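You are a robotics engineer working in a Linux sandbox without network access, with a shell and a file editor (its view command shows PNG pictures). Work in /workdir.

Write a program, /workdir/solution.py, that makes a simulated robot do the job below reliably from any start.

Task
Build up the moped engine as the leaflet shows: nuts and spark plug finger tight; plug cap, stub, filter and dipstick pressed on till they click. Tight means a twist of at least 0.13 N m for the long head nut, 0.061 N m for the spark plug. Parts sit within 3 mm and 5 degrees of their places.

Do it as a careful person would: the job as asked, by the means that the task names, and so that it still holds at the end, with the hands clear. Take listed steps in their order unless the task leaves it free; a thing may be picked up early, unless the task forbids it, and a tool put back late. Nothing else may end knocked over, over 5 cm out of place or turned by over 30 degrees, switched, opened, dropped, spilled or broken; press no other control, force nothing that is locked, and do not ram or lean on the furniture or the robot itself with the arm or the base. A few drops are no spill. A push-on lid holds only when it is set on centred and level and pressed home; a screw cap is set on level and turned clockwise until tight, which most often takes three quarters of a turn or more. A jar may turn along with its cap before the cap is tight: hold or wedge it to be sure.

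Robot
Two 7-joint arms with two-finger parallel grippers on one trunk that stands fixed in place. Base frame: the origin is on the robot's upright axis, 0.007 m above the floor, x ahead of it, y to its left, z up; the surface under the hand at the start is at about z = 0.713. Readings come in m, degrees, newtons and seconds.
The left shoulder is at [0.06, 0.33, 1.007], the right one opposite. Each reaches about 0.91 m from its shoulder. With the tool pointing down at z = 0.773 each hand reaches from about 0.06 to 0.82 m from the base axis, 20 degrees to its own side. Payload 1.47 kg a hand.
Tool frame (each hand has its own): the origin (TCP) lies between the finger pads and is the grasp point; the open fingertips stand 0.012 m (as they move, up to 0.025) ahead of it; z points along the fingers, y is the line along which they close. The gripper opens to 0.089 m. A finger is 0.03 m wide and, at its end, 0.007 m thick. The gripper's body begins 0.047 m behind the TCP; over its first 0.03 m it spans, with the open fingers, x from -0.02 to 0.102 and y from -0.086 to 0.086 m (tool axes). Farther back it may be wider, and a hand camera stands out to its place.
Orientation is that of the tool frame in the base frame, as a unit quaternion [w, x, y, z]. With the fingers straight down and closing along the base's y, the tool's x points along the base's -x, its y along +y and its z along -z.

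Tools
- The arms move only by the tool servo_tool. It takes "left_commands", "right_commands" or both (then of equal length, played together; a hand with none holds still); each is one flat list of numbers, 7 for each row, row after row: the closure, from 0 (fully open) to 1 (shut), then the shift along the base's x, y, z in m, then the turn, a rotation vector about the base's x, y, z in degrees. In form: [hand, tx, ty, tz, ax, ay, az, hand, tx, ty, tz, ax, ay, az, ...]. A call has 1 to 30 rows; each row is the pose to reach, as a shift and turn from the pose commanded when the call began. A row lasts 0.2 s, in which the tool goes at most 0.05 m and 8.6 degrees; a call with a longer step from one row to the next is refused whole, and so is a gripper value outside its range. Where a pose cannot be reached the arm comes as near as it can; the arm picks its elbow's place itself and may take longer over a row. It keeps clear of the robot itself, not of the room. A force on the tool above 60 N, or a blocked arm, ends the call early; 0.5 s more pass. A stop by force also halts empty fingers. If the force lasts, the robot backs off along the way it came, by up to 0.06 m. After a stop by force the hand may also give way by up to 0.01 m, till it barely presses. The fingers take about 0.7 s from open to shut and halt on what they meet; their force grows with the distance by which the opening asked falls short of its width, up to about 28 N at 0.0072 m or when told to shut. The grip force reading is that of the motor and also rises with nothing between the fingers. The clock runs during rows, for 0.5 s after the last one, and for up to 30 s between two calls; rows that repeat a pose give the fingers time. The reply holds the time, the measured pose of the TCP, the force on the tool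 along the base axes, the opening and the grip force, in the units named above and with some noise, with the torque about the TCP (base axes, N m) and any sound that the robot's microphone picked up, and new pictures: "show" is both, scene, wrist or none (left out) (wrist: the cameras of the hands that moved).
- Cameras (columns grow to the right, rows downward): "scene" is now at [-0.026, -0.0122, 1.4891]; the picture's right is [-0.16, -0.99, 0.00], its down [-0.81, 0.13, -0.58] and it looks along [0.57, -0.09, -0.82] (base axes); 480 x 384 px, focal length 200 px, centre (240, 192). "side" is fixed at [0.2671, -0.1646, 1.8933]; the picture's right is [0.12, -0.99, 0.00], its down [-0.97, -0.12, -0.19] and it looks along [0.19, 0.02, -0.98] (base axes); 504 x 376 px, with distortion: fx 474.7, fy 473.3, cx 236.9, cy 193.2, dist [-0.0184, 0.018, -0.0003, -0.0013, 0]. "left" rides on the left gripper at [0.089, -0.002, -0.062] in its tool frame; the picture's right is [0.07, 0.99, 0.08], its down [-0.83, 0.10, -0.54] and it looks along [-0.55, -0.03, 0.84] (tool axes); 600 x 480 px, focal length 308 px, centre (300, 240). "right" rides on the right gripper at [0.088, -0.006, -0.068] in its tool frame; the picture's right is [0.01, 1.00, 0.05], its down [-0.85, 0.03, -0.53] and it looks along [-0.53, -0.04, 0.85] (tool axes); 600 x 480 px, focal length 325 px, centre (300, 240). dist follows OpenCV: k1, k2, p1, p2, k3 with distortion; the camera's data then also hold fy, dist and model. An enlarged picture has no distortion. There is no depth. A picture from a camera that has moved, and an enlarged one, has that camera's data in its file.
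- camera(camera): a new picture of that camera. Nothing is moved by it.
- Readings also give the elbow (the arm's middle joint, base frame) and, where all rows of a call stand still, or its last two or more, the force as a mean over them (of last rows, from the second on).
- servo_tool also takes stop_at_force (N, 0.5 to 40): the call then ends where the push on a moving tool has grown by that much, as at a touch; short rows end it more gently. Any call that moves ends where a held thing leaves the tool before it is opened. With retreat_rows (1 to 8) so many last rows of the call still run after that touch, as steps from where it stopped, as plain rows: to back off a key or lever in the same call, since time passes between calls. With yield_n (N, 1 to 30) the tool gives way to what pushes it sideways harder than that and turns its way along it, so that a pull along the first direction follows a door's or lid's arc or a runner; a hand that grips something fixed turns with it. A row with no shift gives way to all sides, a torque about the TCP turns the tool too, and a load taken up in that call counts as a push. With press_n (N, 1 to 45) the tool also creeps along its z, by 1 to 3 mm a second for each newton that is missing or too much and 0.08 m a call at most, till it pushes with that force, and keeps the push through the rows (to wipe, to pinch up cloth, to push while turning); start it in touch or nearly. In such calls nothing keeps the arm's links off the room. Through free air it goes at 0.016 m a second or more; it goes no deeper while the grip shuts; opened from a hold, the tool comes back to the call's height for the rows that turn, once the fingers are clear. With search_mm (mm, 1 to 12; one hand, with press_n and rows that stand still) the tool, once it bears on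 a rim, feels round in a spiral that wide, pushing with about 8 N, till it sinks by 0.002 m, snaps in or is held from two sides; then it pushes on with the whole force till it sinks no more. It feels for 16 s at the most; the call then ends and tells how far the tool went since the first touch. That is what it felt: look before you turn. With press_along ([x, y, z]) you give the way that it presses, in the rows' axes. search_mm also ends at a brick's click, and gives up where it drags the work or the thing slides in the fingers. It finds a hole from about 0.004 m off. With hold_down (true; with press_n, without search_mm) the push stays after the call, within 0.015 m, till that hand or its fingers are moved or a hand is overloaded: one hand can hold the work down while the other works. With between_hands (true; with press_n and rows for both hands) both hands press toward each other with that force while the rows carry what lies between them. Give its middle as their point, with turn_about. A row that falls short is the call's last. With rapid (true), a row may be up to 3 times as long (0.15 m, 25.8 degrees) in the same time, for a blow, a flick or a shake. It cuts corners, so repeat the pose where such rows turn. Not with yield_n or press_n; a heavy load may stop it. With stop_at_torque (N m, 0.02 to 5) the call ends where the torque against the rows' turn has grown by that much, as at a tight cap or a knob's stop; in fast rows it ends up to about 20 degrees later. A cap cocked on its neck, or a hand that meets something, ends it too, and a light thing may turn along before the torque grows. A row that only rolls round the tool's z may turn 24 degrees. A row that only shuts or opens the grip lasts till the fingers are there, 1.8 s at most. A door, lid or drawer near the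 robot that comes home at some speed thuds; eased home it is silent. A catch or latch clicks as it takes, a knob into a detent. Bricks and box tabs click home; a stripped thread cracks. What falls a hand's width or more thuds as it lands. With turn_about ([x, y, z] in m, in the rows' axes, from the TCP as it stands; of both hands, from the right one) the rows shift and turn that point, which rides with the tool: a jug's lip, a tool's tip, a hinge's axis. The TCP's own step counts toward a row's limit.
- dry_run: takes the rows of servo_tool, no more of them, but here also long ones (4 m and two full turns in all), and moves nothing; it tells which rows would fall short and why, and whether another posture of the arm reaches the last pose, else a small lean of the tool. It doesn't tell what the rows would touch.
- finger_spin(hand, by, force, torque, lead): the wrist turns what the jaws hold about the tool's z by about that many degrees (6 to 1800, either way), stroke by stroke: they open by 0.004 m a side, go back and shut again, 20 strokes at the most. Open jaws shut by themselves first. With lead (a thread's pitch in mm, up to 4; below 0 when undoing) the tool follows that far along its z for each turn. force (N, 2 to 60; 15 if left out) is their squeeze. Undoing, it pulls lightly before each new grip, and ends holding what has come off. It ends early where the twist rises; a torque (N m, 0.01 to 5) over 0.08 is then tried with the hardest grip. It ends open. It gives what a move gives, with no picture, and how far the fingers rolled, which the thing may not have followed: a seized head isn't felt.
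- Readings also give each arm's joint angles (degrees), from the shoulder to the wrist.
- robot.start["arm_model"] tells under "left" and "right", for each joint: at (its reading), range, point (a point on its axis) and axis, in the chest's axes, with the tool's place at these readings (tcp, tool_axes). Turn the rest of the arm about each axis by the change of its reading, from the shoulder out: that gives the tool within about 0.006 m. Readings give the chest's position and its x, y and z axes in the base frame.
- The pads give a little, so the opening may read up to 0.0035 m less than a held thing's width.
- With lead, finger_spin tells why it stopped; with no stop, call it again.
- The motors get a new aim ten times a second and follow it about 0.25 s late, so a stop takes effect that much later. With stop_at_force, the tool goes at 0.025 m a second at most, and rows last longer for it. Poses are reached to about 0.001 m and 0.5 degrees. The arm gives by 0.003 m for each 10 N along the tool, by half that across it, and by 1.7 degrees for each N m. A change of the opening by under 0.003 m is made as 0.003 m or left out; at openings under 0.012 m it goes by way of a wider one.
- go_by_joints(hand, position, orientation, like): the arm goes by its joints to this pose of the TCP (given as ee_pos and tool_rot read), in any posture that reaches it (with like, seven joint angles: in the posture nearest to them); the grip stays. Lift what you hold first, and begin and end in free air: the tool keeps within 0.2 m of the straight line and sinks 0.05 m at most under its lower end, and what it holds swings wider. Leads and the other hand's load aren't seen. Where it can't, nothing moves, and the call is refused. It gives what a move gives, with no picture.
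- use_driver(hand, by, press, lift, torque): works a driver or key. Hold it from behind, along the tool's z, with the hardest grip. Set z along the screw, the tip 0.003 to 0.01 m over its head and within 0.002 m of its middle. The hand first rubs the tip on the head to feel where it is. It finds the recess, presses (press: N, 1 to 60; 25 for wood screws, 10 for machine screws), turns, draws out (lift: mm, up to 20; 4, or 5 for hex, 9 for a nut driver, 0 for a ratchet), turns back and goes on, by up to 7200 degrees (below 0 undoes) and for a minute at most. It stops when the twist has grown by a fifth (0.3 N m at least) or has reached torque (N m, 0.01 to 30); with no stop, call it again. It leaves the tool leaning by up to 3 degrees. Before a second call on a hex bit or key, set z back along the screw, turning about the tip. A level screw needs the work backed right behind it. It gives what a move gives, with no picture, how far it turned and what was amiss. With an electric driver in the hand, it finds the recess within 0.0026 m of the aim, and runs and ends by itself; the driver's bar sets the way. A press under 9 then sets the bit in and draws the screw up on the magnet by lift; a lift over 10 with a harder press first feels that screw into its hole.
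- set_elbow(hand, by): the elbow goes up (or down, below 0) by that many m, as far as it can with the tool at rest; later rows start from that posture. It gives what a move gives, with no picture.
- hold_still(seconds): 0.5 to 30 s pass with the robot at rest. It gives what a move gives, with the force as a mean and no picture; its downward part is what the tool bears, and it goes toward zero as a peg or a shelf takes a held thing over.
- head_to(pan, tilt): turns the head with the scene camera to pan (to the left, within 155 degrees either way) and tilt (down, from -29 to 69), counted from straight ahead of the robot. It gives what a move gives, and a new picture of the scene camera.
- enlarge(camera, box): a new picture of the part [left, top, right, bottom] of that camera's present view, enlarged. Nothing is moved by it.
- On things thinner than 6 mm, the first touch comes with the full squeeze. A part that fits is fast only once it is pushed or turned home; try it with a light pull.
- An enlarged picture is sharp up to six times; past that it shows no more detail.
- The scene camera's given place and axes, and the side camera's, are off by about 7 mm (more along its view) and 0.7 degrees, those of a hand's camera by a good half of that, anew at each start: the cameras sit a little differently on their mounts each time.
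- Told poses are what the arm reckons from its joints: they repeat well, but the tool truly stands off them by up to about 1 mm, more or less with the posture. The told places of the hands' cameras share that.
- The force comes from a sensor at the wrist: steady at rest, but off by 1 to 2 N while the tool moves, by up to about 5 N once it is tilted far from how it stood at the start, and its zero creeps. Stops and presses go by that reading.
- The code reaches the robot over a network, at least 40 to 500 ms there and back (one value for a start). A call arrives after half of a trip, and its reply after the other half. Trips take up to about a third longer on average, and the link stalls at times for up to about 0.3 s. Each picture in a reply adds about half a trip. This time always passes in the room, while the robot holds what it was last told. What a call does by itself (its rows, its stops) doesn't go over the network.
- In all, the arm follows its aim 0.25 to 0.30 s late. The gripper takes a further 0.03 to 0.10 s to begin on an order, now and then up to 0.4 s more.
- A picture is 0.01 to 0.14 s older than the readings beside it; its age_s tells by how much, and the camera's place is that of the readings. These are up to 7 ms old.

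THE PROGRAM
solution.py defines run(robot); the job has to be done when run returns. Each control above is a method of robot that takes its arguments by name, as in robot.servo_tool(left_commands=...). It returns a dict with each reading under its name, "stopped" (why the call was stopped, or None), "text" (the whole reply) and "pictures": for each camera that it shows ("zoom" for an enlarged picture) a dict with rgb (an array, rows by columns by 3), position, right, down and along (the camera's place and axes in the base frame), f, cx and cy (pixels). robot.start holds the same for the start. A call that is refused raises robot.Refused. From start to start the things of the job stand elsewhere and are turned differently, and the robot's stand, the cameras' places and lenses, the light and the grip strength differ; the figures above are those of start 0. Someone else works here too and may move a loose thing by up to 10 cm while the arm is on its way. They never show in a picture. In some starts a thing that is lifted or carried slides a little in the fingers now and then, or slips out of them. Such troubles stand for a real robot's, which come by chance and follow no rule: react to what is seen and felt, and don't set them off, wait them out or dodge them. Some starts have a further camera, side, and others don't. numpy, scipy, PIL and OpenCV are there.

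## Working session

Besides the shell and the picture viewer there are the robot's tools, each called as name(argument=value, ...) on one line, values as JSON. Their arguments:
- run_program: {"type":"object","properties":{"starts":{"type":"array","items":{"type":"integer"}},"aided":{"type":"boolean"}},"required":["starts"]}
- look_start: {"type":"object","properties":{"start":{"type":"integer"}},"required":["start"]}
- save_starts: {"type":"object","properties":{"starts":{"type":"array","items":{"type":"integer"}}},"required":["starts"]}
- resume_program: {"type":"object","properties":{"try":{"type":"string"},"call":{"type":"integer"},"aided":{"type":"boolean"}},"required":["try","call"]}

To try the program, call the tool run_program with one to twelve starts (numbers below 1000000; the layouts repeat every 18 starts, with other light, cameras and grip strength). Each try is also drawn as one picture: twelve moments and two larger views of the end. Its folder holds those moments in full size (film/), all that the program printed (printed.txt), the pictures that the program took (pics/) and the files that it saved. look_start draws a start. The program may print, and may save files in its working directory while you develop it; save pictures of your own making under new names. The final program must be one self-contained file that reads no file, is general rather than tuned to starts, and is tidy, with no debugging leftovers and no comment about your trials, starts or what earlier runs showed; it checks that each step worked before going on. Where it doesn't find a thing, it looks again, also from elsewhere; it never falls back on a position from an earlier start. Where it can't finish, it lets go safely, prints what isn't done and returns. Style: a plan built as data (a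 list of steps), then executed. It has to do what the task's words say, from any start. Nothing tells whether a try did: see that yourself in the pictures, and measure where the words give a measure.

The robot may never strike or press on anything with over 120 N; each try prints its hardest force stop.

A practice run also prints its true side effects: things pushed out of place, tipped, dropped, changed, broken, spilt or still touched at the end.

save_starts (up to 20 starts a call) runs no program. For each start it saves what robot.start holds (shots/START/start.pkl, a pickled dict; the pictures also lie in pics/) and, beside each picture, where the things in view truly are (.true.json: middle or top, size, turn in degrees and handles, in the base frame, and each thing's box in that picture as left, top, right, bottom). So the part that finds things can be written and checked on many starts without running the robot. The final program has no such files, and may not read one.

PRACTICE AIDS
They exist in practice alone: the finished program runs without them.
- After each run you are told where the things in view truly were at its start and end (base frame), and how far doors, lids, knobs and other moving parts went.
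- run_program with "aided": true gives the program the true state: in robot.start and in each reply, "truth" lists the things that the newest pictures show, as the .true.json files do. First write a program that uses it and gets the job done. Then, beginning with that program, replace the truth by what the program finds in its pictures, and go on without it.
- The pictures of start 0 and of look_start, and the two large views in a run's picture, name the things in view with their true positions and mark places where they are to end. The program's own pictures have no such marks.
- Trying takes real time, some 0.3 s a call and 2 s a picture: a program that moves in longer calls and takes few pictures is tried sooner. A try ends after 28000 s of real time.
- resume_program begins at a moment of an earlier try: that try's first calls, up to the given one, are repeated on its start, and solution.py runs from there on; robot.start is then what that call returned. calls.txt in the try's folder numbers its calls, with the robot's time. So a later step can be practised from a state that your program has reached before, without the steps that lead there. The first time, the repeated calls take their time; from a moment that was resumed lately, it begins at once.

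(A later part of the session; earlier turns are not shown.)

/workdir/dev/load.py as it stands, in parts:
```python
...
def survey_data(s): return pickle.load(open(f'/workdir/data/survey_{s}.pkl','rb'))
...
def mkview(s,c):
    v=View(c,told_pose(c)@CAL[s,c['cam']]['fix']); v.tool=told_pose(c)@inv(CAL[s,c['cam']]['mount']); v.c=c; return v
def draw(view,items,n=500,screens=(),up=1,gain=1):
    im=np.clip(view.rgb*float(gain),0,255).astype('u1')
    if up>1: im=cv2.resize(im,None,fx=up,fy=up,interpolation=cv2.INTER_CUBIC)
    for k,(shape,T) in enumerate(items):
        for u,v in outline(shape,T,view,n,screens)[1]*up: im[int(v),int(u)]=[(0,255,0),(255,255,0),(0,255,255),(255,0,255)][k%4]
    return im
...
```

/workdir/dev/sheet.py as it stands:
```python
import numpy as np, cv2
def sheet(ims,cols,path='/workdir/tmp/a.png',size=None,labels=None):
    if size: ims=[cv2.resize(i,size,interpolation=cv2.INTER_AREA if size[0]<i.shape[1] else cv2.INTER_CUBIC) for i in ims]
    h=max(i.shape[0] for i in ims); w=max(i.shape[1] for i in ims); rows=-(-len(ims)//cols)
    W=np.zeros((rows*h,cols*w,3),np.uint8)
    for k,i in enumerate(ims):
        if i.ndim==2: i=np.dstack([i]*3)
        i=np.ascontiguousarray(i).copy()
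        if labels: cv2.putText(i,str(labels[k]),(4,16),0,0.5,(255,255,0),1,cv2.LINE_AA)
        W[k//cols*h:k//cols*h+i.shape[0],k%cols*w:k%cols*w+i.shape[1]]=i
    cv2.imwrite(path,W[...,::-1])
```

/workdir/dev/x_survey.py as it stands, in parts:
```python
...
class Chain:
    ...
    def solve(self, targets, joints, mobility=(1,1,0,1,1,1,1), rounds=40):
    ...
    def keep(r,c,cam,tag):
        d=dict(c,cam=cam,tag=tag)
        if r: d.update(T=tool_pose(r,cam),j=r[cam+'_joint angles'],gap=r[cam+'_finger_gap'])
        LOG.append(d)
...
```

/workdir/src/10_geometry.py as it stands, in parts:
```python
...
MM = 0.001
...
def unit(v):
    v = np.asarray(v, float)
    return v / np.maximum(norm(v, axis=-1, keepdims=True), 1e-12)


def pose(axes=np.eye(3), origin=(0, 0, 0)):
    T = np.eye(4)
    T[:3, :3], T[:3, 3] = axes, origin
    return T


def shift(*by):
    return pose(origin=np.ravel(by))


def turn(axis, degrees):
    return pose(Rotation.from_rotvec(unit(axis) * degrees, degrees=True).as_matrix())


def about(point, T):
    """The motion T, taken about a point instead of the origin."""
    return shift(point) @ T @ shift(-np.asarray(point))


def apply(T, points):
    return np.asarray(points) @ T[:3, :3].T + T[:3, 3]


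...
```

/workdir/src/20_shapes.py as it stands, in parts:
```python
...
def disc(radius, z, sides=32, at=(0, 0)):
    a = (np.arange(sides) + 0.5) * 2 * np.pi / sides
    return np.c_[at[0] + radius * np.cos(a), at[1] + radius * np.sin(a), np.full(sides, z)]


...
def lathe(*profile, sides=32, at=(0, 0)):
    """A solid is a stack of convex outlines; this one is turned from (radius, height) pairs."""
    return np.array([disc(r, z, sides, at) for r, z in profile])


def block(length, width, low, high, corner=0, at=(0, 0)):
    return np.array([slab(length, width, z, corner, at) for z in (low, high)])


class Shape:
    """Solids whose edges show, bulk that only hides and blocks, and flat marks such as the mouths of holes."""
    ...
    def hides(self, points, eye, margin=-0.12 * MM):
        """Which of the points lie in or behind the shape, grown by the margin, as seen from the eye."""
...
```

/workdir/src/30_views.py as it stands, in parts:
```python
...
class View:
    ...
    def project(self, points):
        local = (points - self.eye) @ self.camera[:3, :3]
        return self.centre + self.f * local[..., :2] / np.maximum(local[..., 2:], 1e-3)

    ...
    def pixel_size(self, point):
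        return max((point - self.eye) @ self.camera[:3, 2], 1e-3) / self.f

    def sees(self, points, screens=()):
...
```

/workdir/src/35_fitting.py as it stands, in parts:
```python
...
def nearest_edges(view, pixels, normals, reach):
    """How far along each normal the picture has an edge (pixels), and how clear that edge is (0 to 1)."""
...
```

View /workdir/tmp/a.png

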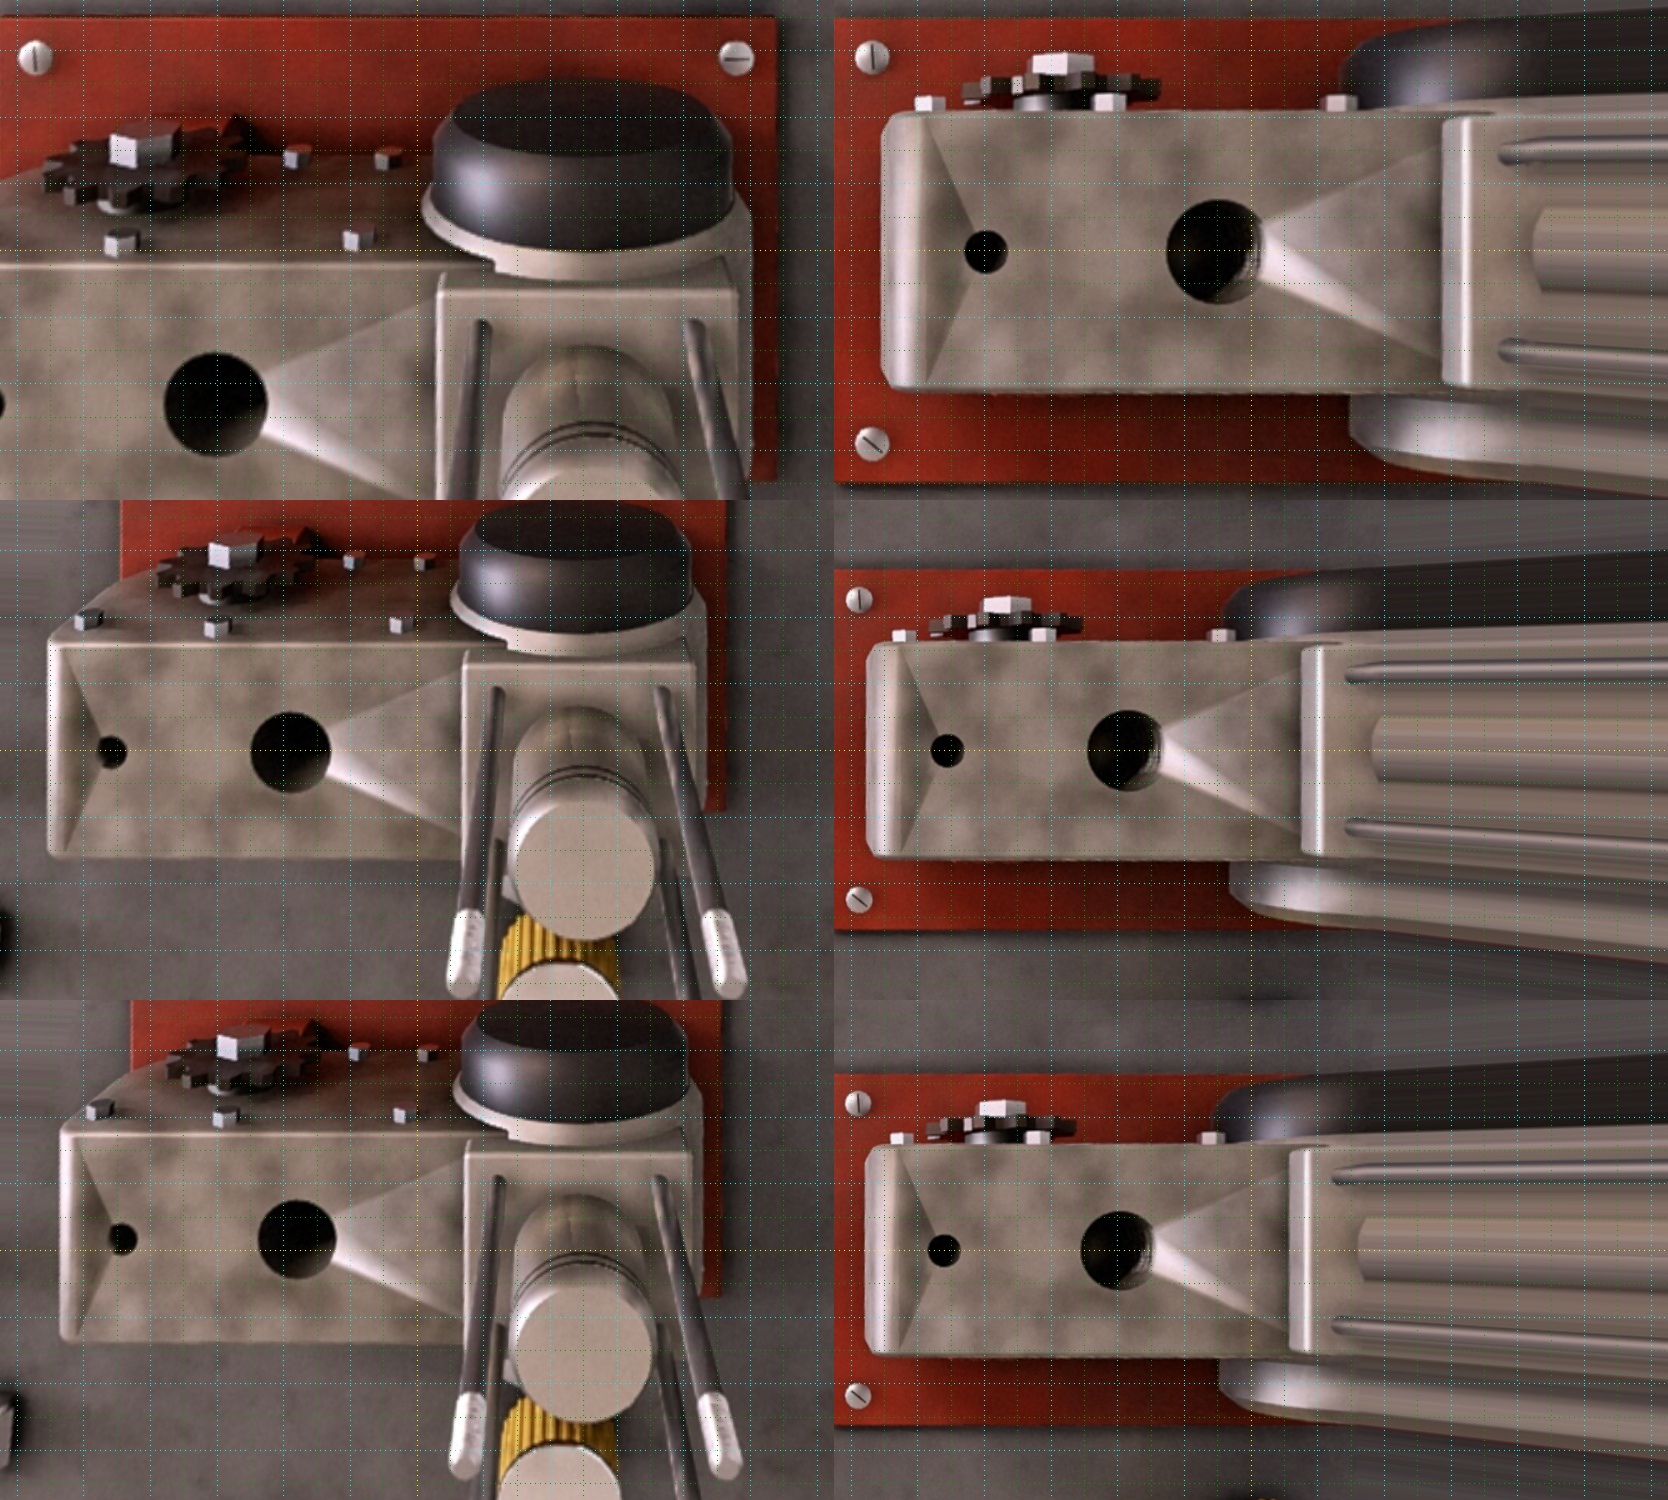

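```bash
cd /workdir; cat > dev/shapefit.py <<'E'
exec(open('/workdir/dev/load.py').read())
def samples(sh,eye,count):
    sight=eye-sh.tail; one,other=np.sum(sh.one_side*sight,1)>0,np.sum(sh.other_side*sight,1)>0
    span=sh.head-sh.tail; length=norm(np.cross(span,unit(sight)),axis=1)*((one!=other)|(one&sh.is_crease))*(1+sh.is_mark)
    ends=np.cumsum(length+1e-15); along=(np.arange(count)+.5)/count*ends[-1]; e=np.searchsorted(ends,along); fr=(ends[e]-along)/(length[e]+1e-15)
    P=sh.head[e]-span[e]*fr[:,None]; ok=~sh.hides(P,eye); return e[ok],fr[ok]
def at(sh,e,fr): return sh.head[e]-(sh.head-sh.tail)[e]*fr[:,None]
def shapefit(make,par,inst,fixed=(),slack=(5,5,.5,.3,.3,10),growth=0,windows=(2,1.5,1,.8,.6,.5,.5),count=500):
    """inst: list of dict(T,size,views)"""
    keys=[k for k in par if k not in fixed]; nk=len(keys); spread=np.r_[np.multiply(slack[:3],MM),np.radians(slack[3:]),growth]
    for I in inst: I['moved']=np.zeros(7)
    for w in windows:
        H=np.eye(nk)*0.3; g=np.zeros(nk); keep=[]
        for I in inst:
            sh=make(size=I['size']*MM,**par,**I.get('kw',{})); alt=[make(size=I['size']*MM,**{**par,k:par[k]+0.01},**I.get('kw',{})) for k in keys]; T=I['T']; c=apply(T,sh.middle)
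            A=[np.c_[np.zeros((7,nk)),np.eye(7)]]; b=[-I['moved']]
            for v in I['views']:
                e,fr=samples(sh,apply(inv(T),v.eye),count); ok=v.sees(apply(T,at(sh,e,fr)),I.get('screens',())); e,fr=e[ok],fr[ok]
                if len(e)<5: continue
                P=apply(T,at(sh,e,fr)); px=v.project(P); n=unit(v.project(apply(T,at(sh,e,fr+0.01)))-px)[:,::-1]*(1,-1)
                span=max(w*MM/v.pixel_size(c),1.8); miss,cl=nearest_edges(v,px,n,span)
                Js=[np.sum((v.project(apply(T,at(a,e,fr)))-px)*n,1)/0.01 for a in alt]
                Jp=[np.sum((v.project(P+1e-5*m)-px)*n,1)/1e-5*s for m,s in zip([*np.eye(3)[:,None],*np.cross(np.eye(3)[:,None],P-c),P-T[:3,3]],spread)]
                wt=np.sqrt(cl/(1+(3*miss/span)**2))/np.hypot(.8,.25*MM/v.pixel_size(c)); A.append(np.array(Js+Jp).T*wt[:,None]); b.append(miss*wt)
            A=np.concatenate(A); b=np.concatenate(b); N=A.T@A; r=A.T@b; Ni=inv(N[nk:,nk:]); B=N[:nk,nk:]
            H+=N[:nk,:nk]-B@Ni@B.T; g+=r[:nk]-B@Ni@r[nk:]; keep.append((Ni,B,r,c))
        d=np.linalg.solve(H,g)
        for k,x in zip(keys,d): par[k]+=x
        for I,(Ni,B,r,c) in zip(inst,keep):
            st=Ni@(r[nk:]-B.T@d); I['moved']+=st; st=st*spread; I['size']*=1+st[6]; I['T']=about(c,pose(Rotation.from_rotvec(st[3:6]).as_matrix(),st[:3]))@I['T']
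    print({k:round(float(v),2) for k,v in par.items()})
    return par
def corners(x,y): return list(itertools.product((-x,x),(-y,y)))
def m_engine(size,sx=24,sy=22,top=207,sr=2.9,tr=3,tc=1,th=192,pr=17,pz=141,pc=1,dz=96.5,dl=68,dw=62,cz=89.5,cw=64,ce=158,ix=86,ir=12,ox=140,orr=5,p0=-60,p1=174,pw=140,pt=5.5,sc=12,scr=5,scz=6.5,fr=38,fz=50,fy=58,fc=5):
    S=[block(p1-p0,pw,0,pt,at=((p0+p1)/2,0)),lathe((pr,dz),(pr,pz-2*pc),(pr-pc,pz)),block(dl,dw,cz-5,dz)]
    S+=[lathe((sr,dz),(sr,th),(tr,th),(tr,top-tc*1.5),(tr-tc,top),sides=16,at=a) for a in corners(sx,sy)]
    S+=[block(ce-34,cw,cz-1,cz,at=((ce+34)/2,0))]
    B=[block(200,63,10,cz-1,at=(57,0)),apply(shift(0,0,fz)@turn(X,90),lathe((fr,-52),(fr,fy-fc),(fr-fc,fy)))]
    M=[disc(ir,cz,at=(ix,0)),disc(orr,cz,at=(ox,0))]+[disc(scr,scz,16,(x,y)) for x in(p0+sc,p1-sc) for y in(pw/2-sc,sc-pw/2)]
    return Shape(S,B,M,size)
def m_gasket(size,l=68,w=58,c=5,t=1.5,sx=24,sy=22,hr=4,br=19.5):
    return Shape([block(l,w,0,t,c)],[],[disc(br,t,48)]+[disc(hr,t,at=a) for a in corners(sx,sy)],size)
def m_barrel(size,l=64,w=58,c=5,h=66,sx=24,sy=22,hr=4,br=18.5,fl=96,fw=60,fc=12,fz=62):
    return Shape([block(l,w,fz,h,c),block(fl,fw,fz-2,fz,fc)],[block(80,59,0,fz-2,12)],[disc(br,h,48)]+[disc(hr,h,at=a) for a in corners(sx,sy)],size)
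def m_head(size,l=64,w=58,c=5,h=18,sx=24,sy=22,hr=4,br=6.5,fl=95,fw=60,fc=12,f0=3,f1=5,x1=35,x2=40,x3=45,w1=56,w2=50,w3=44,z1=32,z2=32,z3=32,ft=2):
    return Shape([block(l,w,h-2,h,c),block(fl,fw,f0,f1,fc)]+[block(ft,ww,8,zz,at=(s*xx,0)) for s in(-1,1) for xx,ww,zz in((x1,w1,z1),(x2,w2,z2),(x3,w3,z3))],[block(62,56,0,h-2,5)],[disc(br,h)]+[disc(hr,h,at=a) for a in corners(sx,sy)],size)
def m_washer(size,r=7.75,h=4,hr=4): return Shape([lathe((r,0),(r,h))],[],[disc(hr,h)],size)
def m_nut(size,r=7.5,h=22.7,dr=6.3,dh=24.3,tr=4.7,t=26.5,hr=3.3): return Shape([lathe((r,0),(r,h),sides=6),lathe((dr,h),(dr,dh),(tr,t))],[],[disc(hr,0)[::-1]],size)
def m_plug(size,br=5.6,tr=6.6,th=13,cr=9.3,ch=16,xr=11,xh=24,ir=6.1,ih=58.5,er=2.8,t=66): return Shape([lathe((br,0),(tr,1.2),(tr,th)),lathe((cr,th),(cr,ch)),lathe((xr,ch),(xr,xh),sides=6),lathe((ir,xh),(ir,ih)),lathe((er,ih),(er,t))],[],[],size)
def m_cap(size,r=10.25,h=30,nr=7.5,nh=34,n2=42.5,tr=6.5,t=44,hr=7): return Shape([lathe((r,0),(r,h),(nr,nh),(nr,n2),(tr,t))],[],[disc(hr,0)[::-1]],size)
def m_dip(size,r0=2.4,r=3.4,h=21,r2=4.6,h2=23.5,kh=30,kr=10.6,k2=47,tr=9,t=49): return Shape([lathe((r0,0),(r,2),(r,h),(r2,h2),(r2,kh)),lathe((kr,kh),(kr,k2),(tr,t))],[],[],size)
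def m_stub(size,r0=11.5,h0=9,r=18,h=19,r2=9.5,h2=27,r3=8.5,t=29,hr=6.5): return Shape([lathe((r0,0),(r0,h0)),lathe((r,h0),(r,h)),lathe((r2,h),(r2,h2),(r3,t))],[],[disc(hr,t)],size)
def m_filter(size,r0=14,h0=14,r=22,h=43,r2=21,t=46): return Shape([lathe((r0,0),(r0,h0)),lathe((r,h0),(r,h),(r2,t))],[],[],size)
import inspect
def defaults(f): return {k:float(p.default) for k,p in inspect.signature(f).parameters.items() if k not in('size','gap')}
def tipz(gap): return 0.012+np.sqrt(0.055**2-(0.035465-(0.0887-gap)/2)**2)-0.042039
def m_fingers(size,gap,w=30,t=7,tip=0,l=36,c=3,g=0,t2=13,l2=16):
    z=tipz(gap)*1000+tip; S=[];B=[]
    for s in(0,180):
        T=turn(Z,s)@shift(0,gap*500+g,z)@turn(X,-90)
        S.append(apply(T,block(w,l+10,0,t,c,at=(0,l/2+5)))); B.append(apply(T,block(30,50,t,t2,at=(0,l2+25))));B.append(apply(T,block(40,50,1,45,at=(0,l+25))))
    return Shape(S,B,[],size)
E
cat > tmp/r.py <<'E'
exec(open('dev/shapefit.py').read())
inst=[]
for s in range(18,30):
    D=survey_data(s)
    for c in D['log']:
        if c['tag']=='fingers' and c['g'] in(0,0.6):
            v=mkview(s,c); v.camera=inv(v.tool)@v.camera; inst.append(dict(T=np.eye(4),size=1,views=[v],kw=dict(gap=c['gap']),s=s))
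par=shapefit(m_fingers,defaults(m_fingers),inst,fixed=('t2','l2','l'),slack=(.3,.3,.3,.01,.01,.1))
print(np.round(np.array([I['T'][:3,3] for I in inst]).reshape(-1,12)*1000,2))
sheet([draw(I['views'][0],[(m_fingers(MM,**I['kw'],**par),np.eye(4))],gain=2)[240:] for I in inst[16:24]+inst[36:40]],3)
E
python3 tmp/r.py
```

```text
{'w': 29.35, 't': 7.54, 'tip': -0.8, 'l': 36.0, 'c': -0.05, 'g': 0.08, 't2': 13.0, 'l2': 16.0}
[[ 0.22  0.17 -0.13  0.4   0.15 -0.34  0.05 -0.12 -0.35  0.43 -0.14 -0.85]
 [-0.24  0.05  0.02  0.1   0.08 -0.34 -0.61  0.17 -0.26 -0.03  0.1  -0.81]
 [-0.3  -0.03 -0.21 -0.22 -0.01 -0.12 -0.4   0.65  0.18 -0.11  0.57  0.18]
 [-0.31 -0.02  0.19  0.11 -0.03 -0.05 -0.27 -0.53  0.57  0.07 -0.53  0.38]
 [-0.03 -0.07  0.07  0.07 -0.09  0.07  0.03 -0.2   0.36  0.3  -0.19  0.1 ]
 [-0.28  0.05  0.04 -0.05  0.05 -0.09 -0.33 -0.49  0.33 -0.01 -0.48  0.26]
 [ 0.09 -0.15  0.67  0.4  -0.15  0.54  0.32 -0.35 -0.18  0.88 -0.32 -0.71]
 [-0.38  0.14  0.71 -0.11  0.14  0.36 -0.3  -0.19 -0.01  0.29 -0.15 -0.59]
 [-0.01 -0.01  0.27  0.15 -0.02  0.18 -0.43  0.14  0.13 -0.24  0.11 -0.04]
 [-0.01 -0.13  0.45  0.12 -0.13  0.43 -0.14  0.19  0.01  0.12  0.13 -0.26]
 [ 0.16  0.01  0.14  0.65  0.05 -0.37 -0.15  0.02 -0.21  0.28 -0.01 -0.7 ]
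 [-0.44 -0.19  0.27  0.11 -0.25 -0.3  -0.12 -0.28  0.17  0.17 -0.31 -0.18]]
```

View /workdir/tmp/a.png

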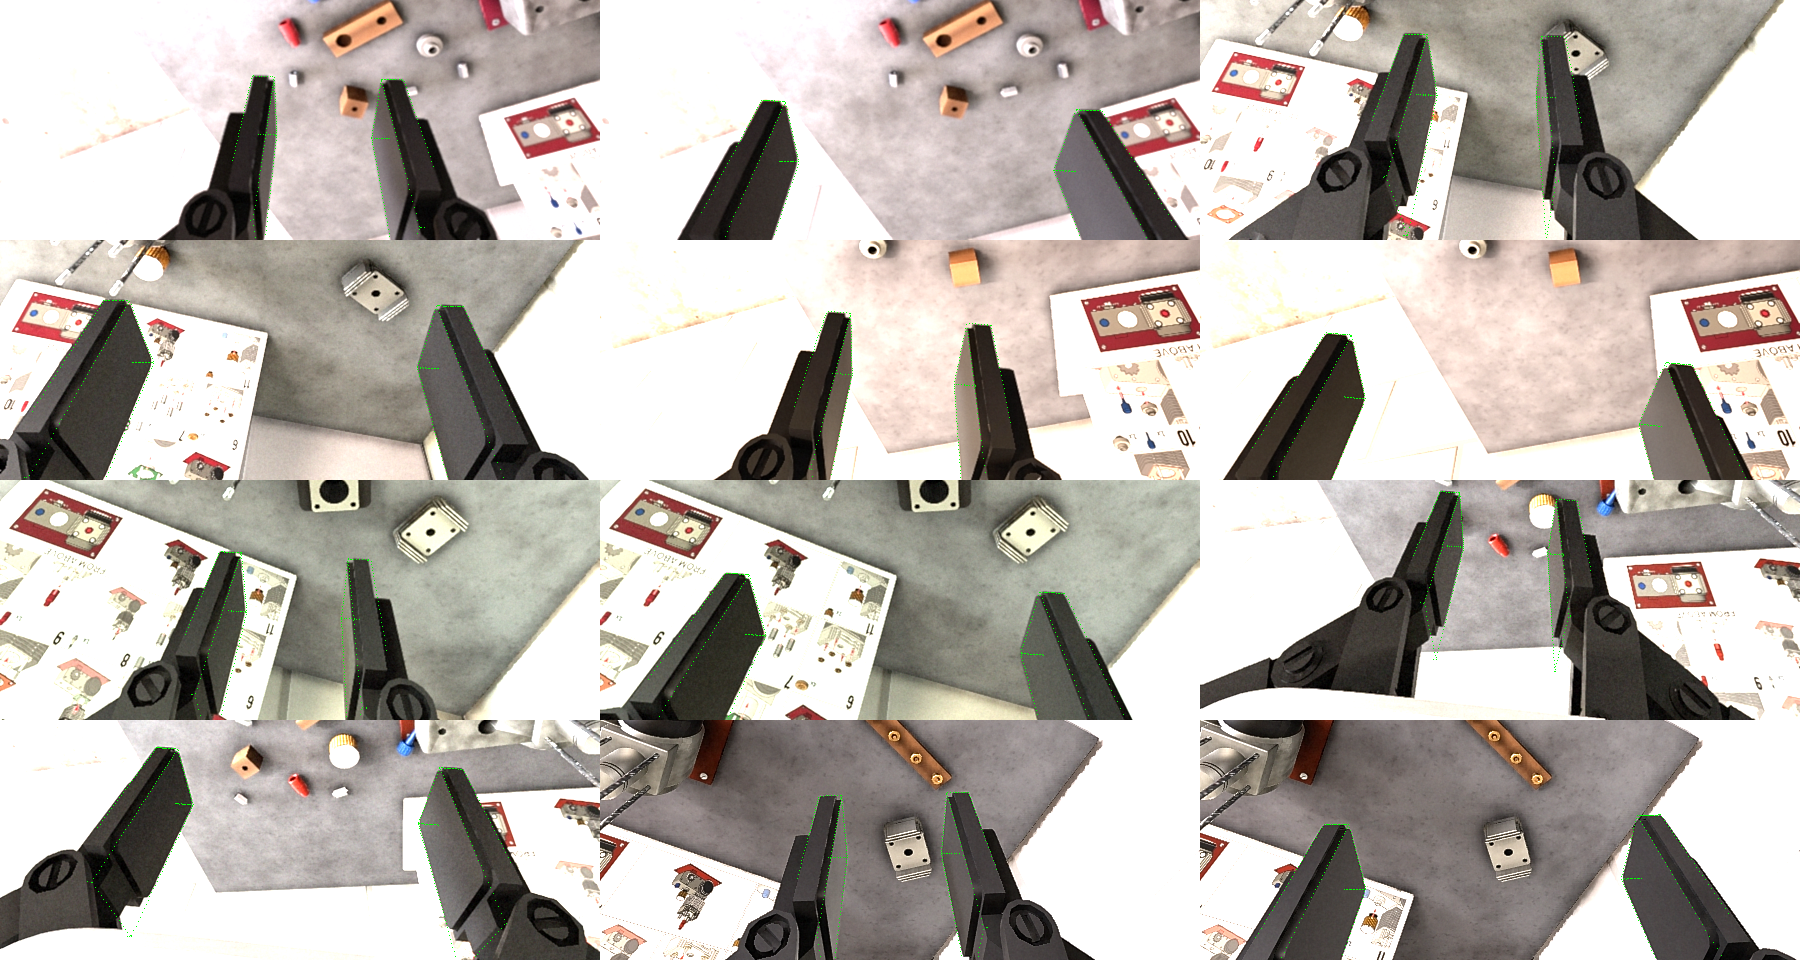

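```bash
cd /workdir && ls -la . src dev data && wc -l src/* dev/*
```

```text
.:
total 52
drwxr-xr-x 10 agent agent 4096 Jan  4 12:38 .
drwxr-xr-x 22 root  root  4096 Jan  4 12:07 ..
drwxr-xr-x  2 agent agent 4096 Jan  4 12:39 data
drwxr-xr-x  2 agent agent 4096 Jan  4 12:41 dev
drwxr-xr-x  2 agent agent 4096 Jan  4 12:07 pics
drwxr-xr-x 22 agent agent 4096 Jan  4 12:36 runs
drwxr-xr-x 30 agent agent 4096 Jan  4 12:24 shots
-rw-r--r--  1 agent agent 6952 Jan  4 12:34 solution.py
drwxr-xr-x  2 agent agent 4096 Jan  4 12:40 src
drwxr-xr-x  3 agent agent 4096 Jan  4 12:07 start0
drwxr-xr-x  2 agent agent 4096 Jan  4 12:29 tmp

data:
total 754780
drwxr-xr-x  2 agent agent     4096 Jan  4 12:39 .
drwxr-xr-x 10 agent agent     4096 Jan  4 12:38 ..
-rw-r--r--  1 agent agent   565128 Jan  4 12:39 cal.pkl
-rw-r--r--  1 agent agent 61761934 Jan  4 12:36 survey_18.pkl
-rw-r--r--  1 agent agent 58303067 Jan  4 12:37 survey_19.pkl
-rw-r--r--  1 agent agent 61762243 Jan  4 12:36 survey_20.pkl
-rw-r--r--  1 agent agent 59167766 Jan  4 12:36 survey_21.pkl
-rw-r--r--  1 agent agent 67815001 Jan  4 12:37 survey_22.pkl
-rw-r--r--  1 agent agent 64356862 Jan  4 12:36 survey_23.pkl
-rw-r--r--  1 agent agent 64356137 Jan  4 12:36 survey_24.pkl
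-rw-r--r--  1 agent agent 66085552 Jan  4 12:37 survey_25.pkl
-rw-r--r--  1 agent agent 67814987 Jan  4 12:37 survey_26.pkl
-rw-r--r--  1 agent agent 64356071 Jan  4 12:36 survey_27.pkl
-rw-r--r--  1 agent agent 66085250 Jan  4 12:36 survey_28.pkl
-rw-r--r--  1 agent agent 70409868 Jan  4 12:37 survey_29.pkl

dev:
total 48
drwxr-xr-x  2 agent agent 4096 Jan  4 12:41 .
drwxr-xr-x 10 agent agent 4096 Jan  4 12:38 ..
-rw-r--r--  1 agent agent 2852 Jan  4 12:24 base0.py
-rw-r--r--  1 agent agent 3420 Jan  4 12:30 cal0.py
-rw-r--r--  1 agent agent 2080 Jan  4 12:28 kin0.py
-rw-r--r--  1 agent agent 1939 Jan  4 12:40 load.py
-rw-r--r--  1 agent agent 5913 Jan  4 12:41 shapefit.py
-rw-r--r--  1 agent agent  659 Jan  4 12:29 sheet.py
-rw-r--r--  1 agent agent 1239 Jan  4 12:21 truth.py
-rw-r--r--  1 agent agent 5415 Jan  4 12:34 x_survey.py

src:
total 36
drwxr-xr-x  2 agent agent 4096 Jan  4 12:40 .
drwxr-xr-x 10 agent agent 4096 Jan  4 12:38 ..
-rw-r--r--  1 agent agent 1537 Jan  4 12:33 10_geometry.py
-rw-r--r--  1 agent agent 4560 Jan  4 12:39 20_shapes.py
-rw-r--r--  1 agent agent 6611 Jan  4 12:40 30_views.py
-rw-r--r--  1 agent agent 5028 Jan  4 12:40 35_fitting.py
   65 src/10_geometry.py
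   90 src/20_shapes.py
  136 src/30_views.py
   89 src/35_fitting.py
   51 dev/base0.py
   54 dev/cal0.py
   36 dev/kin0.py
   34 dev/load.py
   62 dev/shapefit.py
   11 dev/sheet.py
   23 dev/truth.py
   76 dev/x_survey.py
  727 total
```

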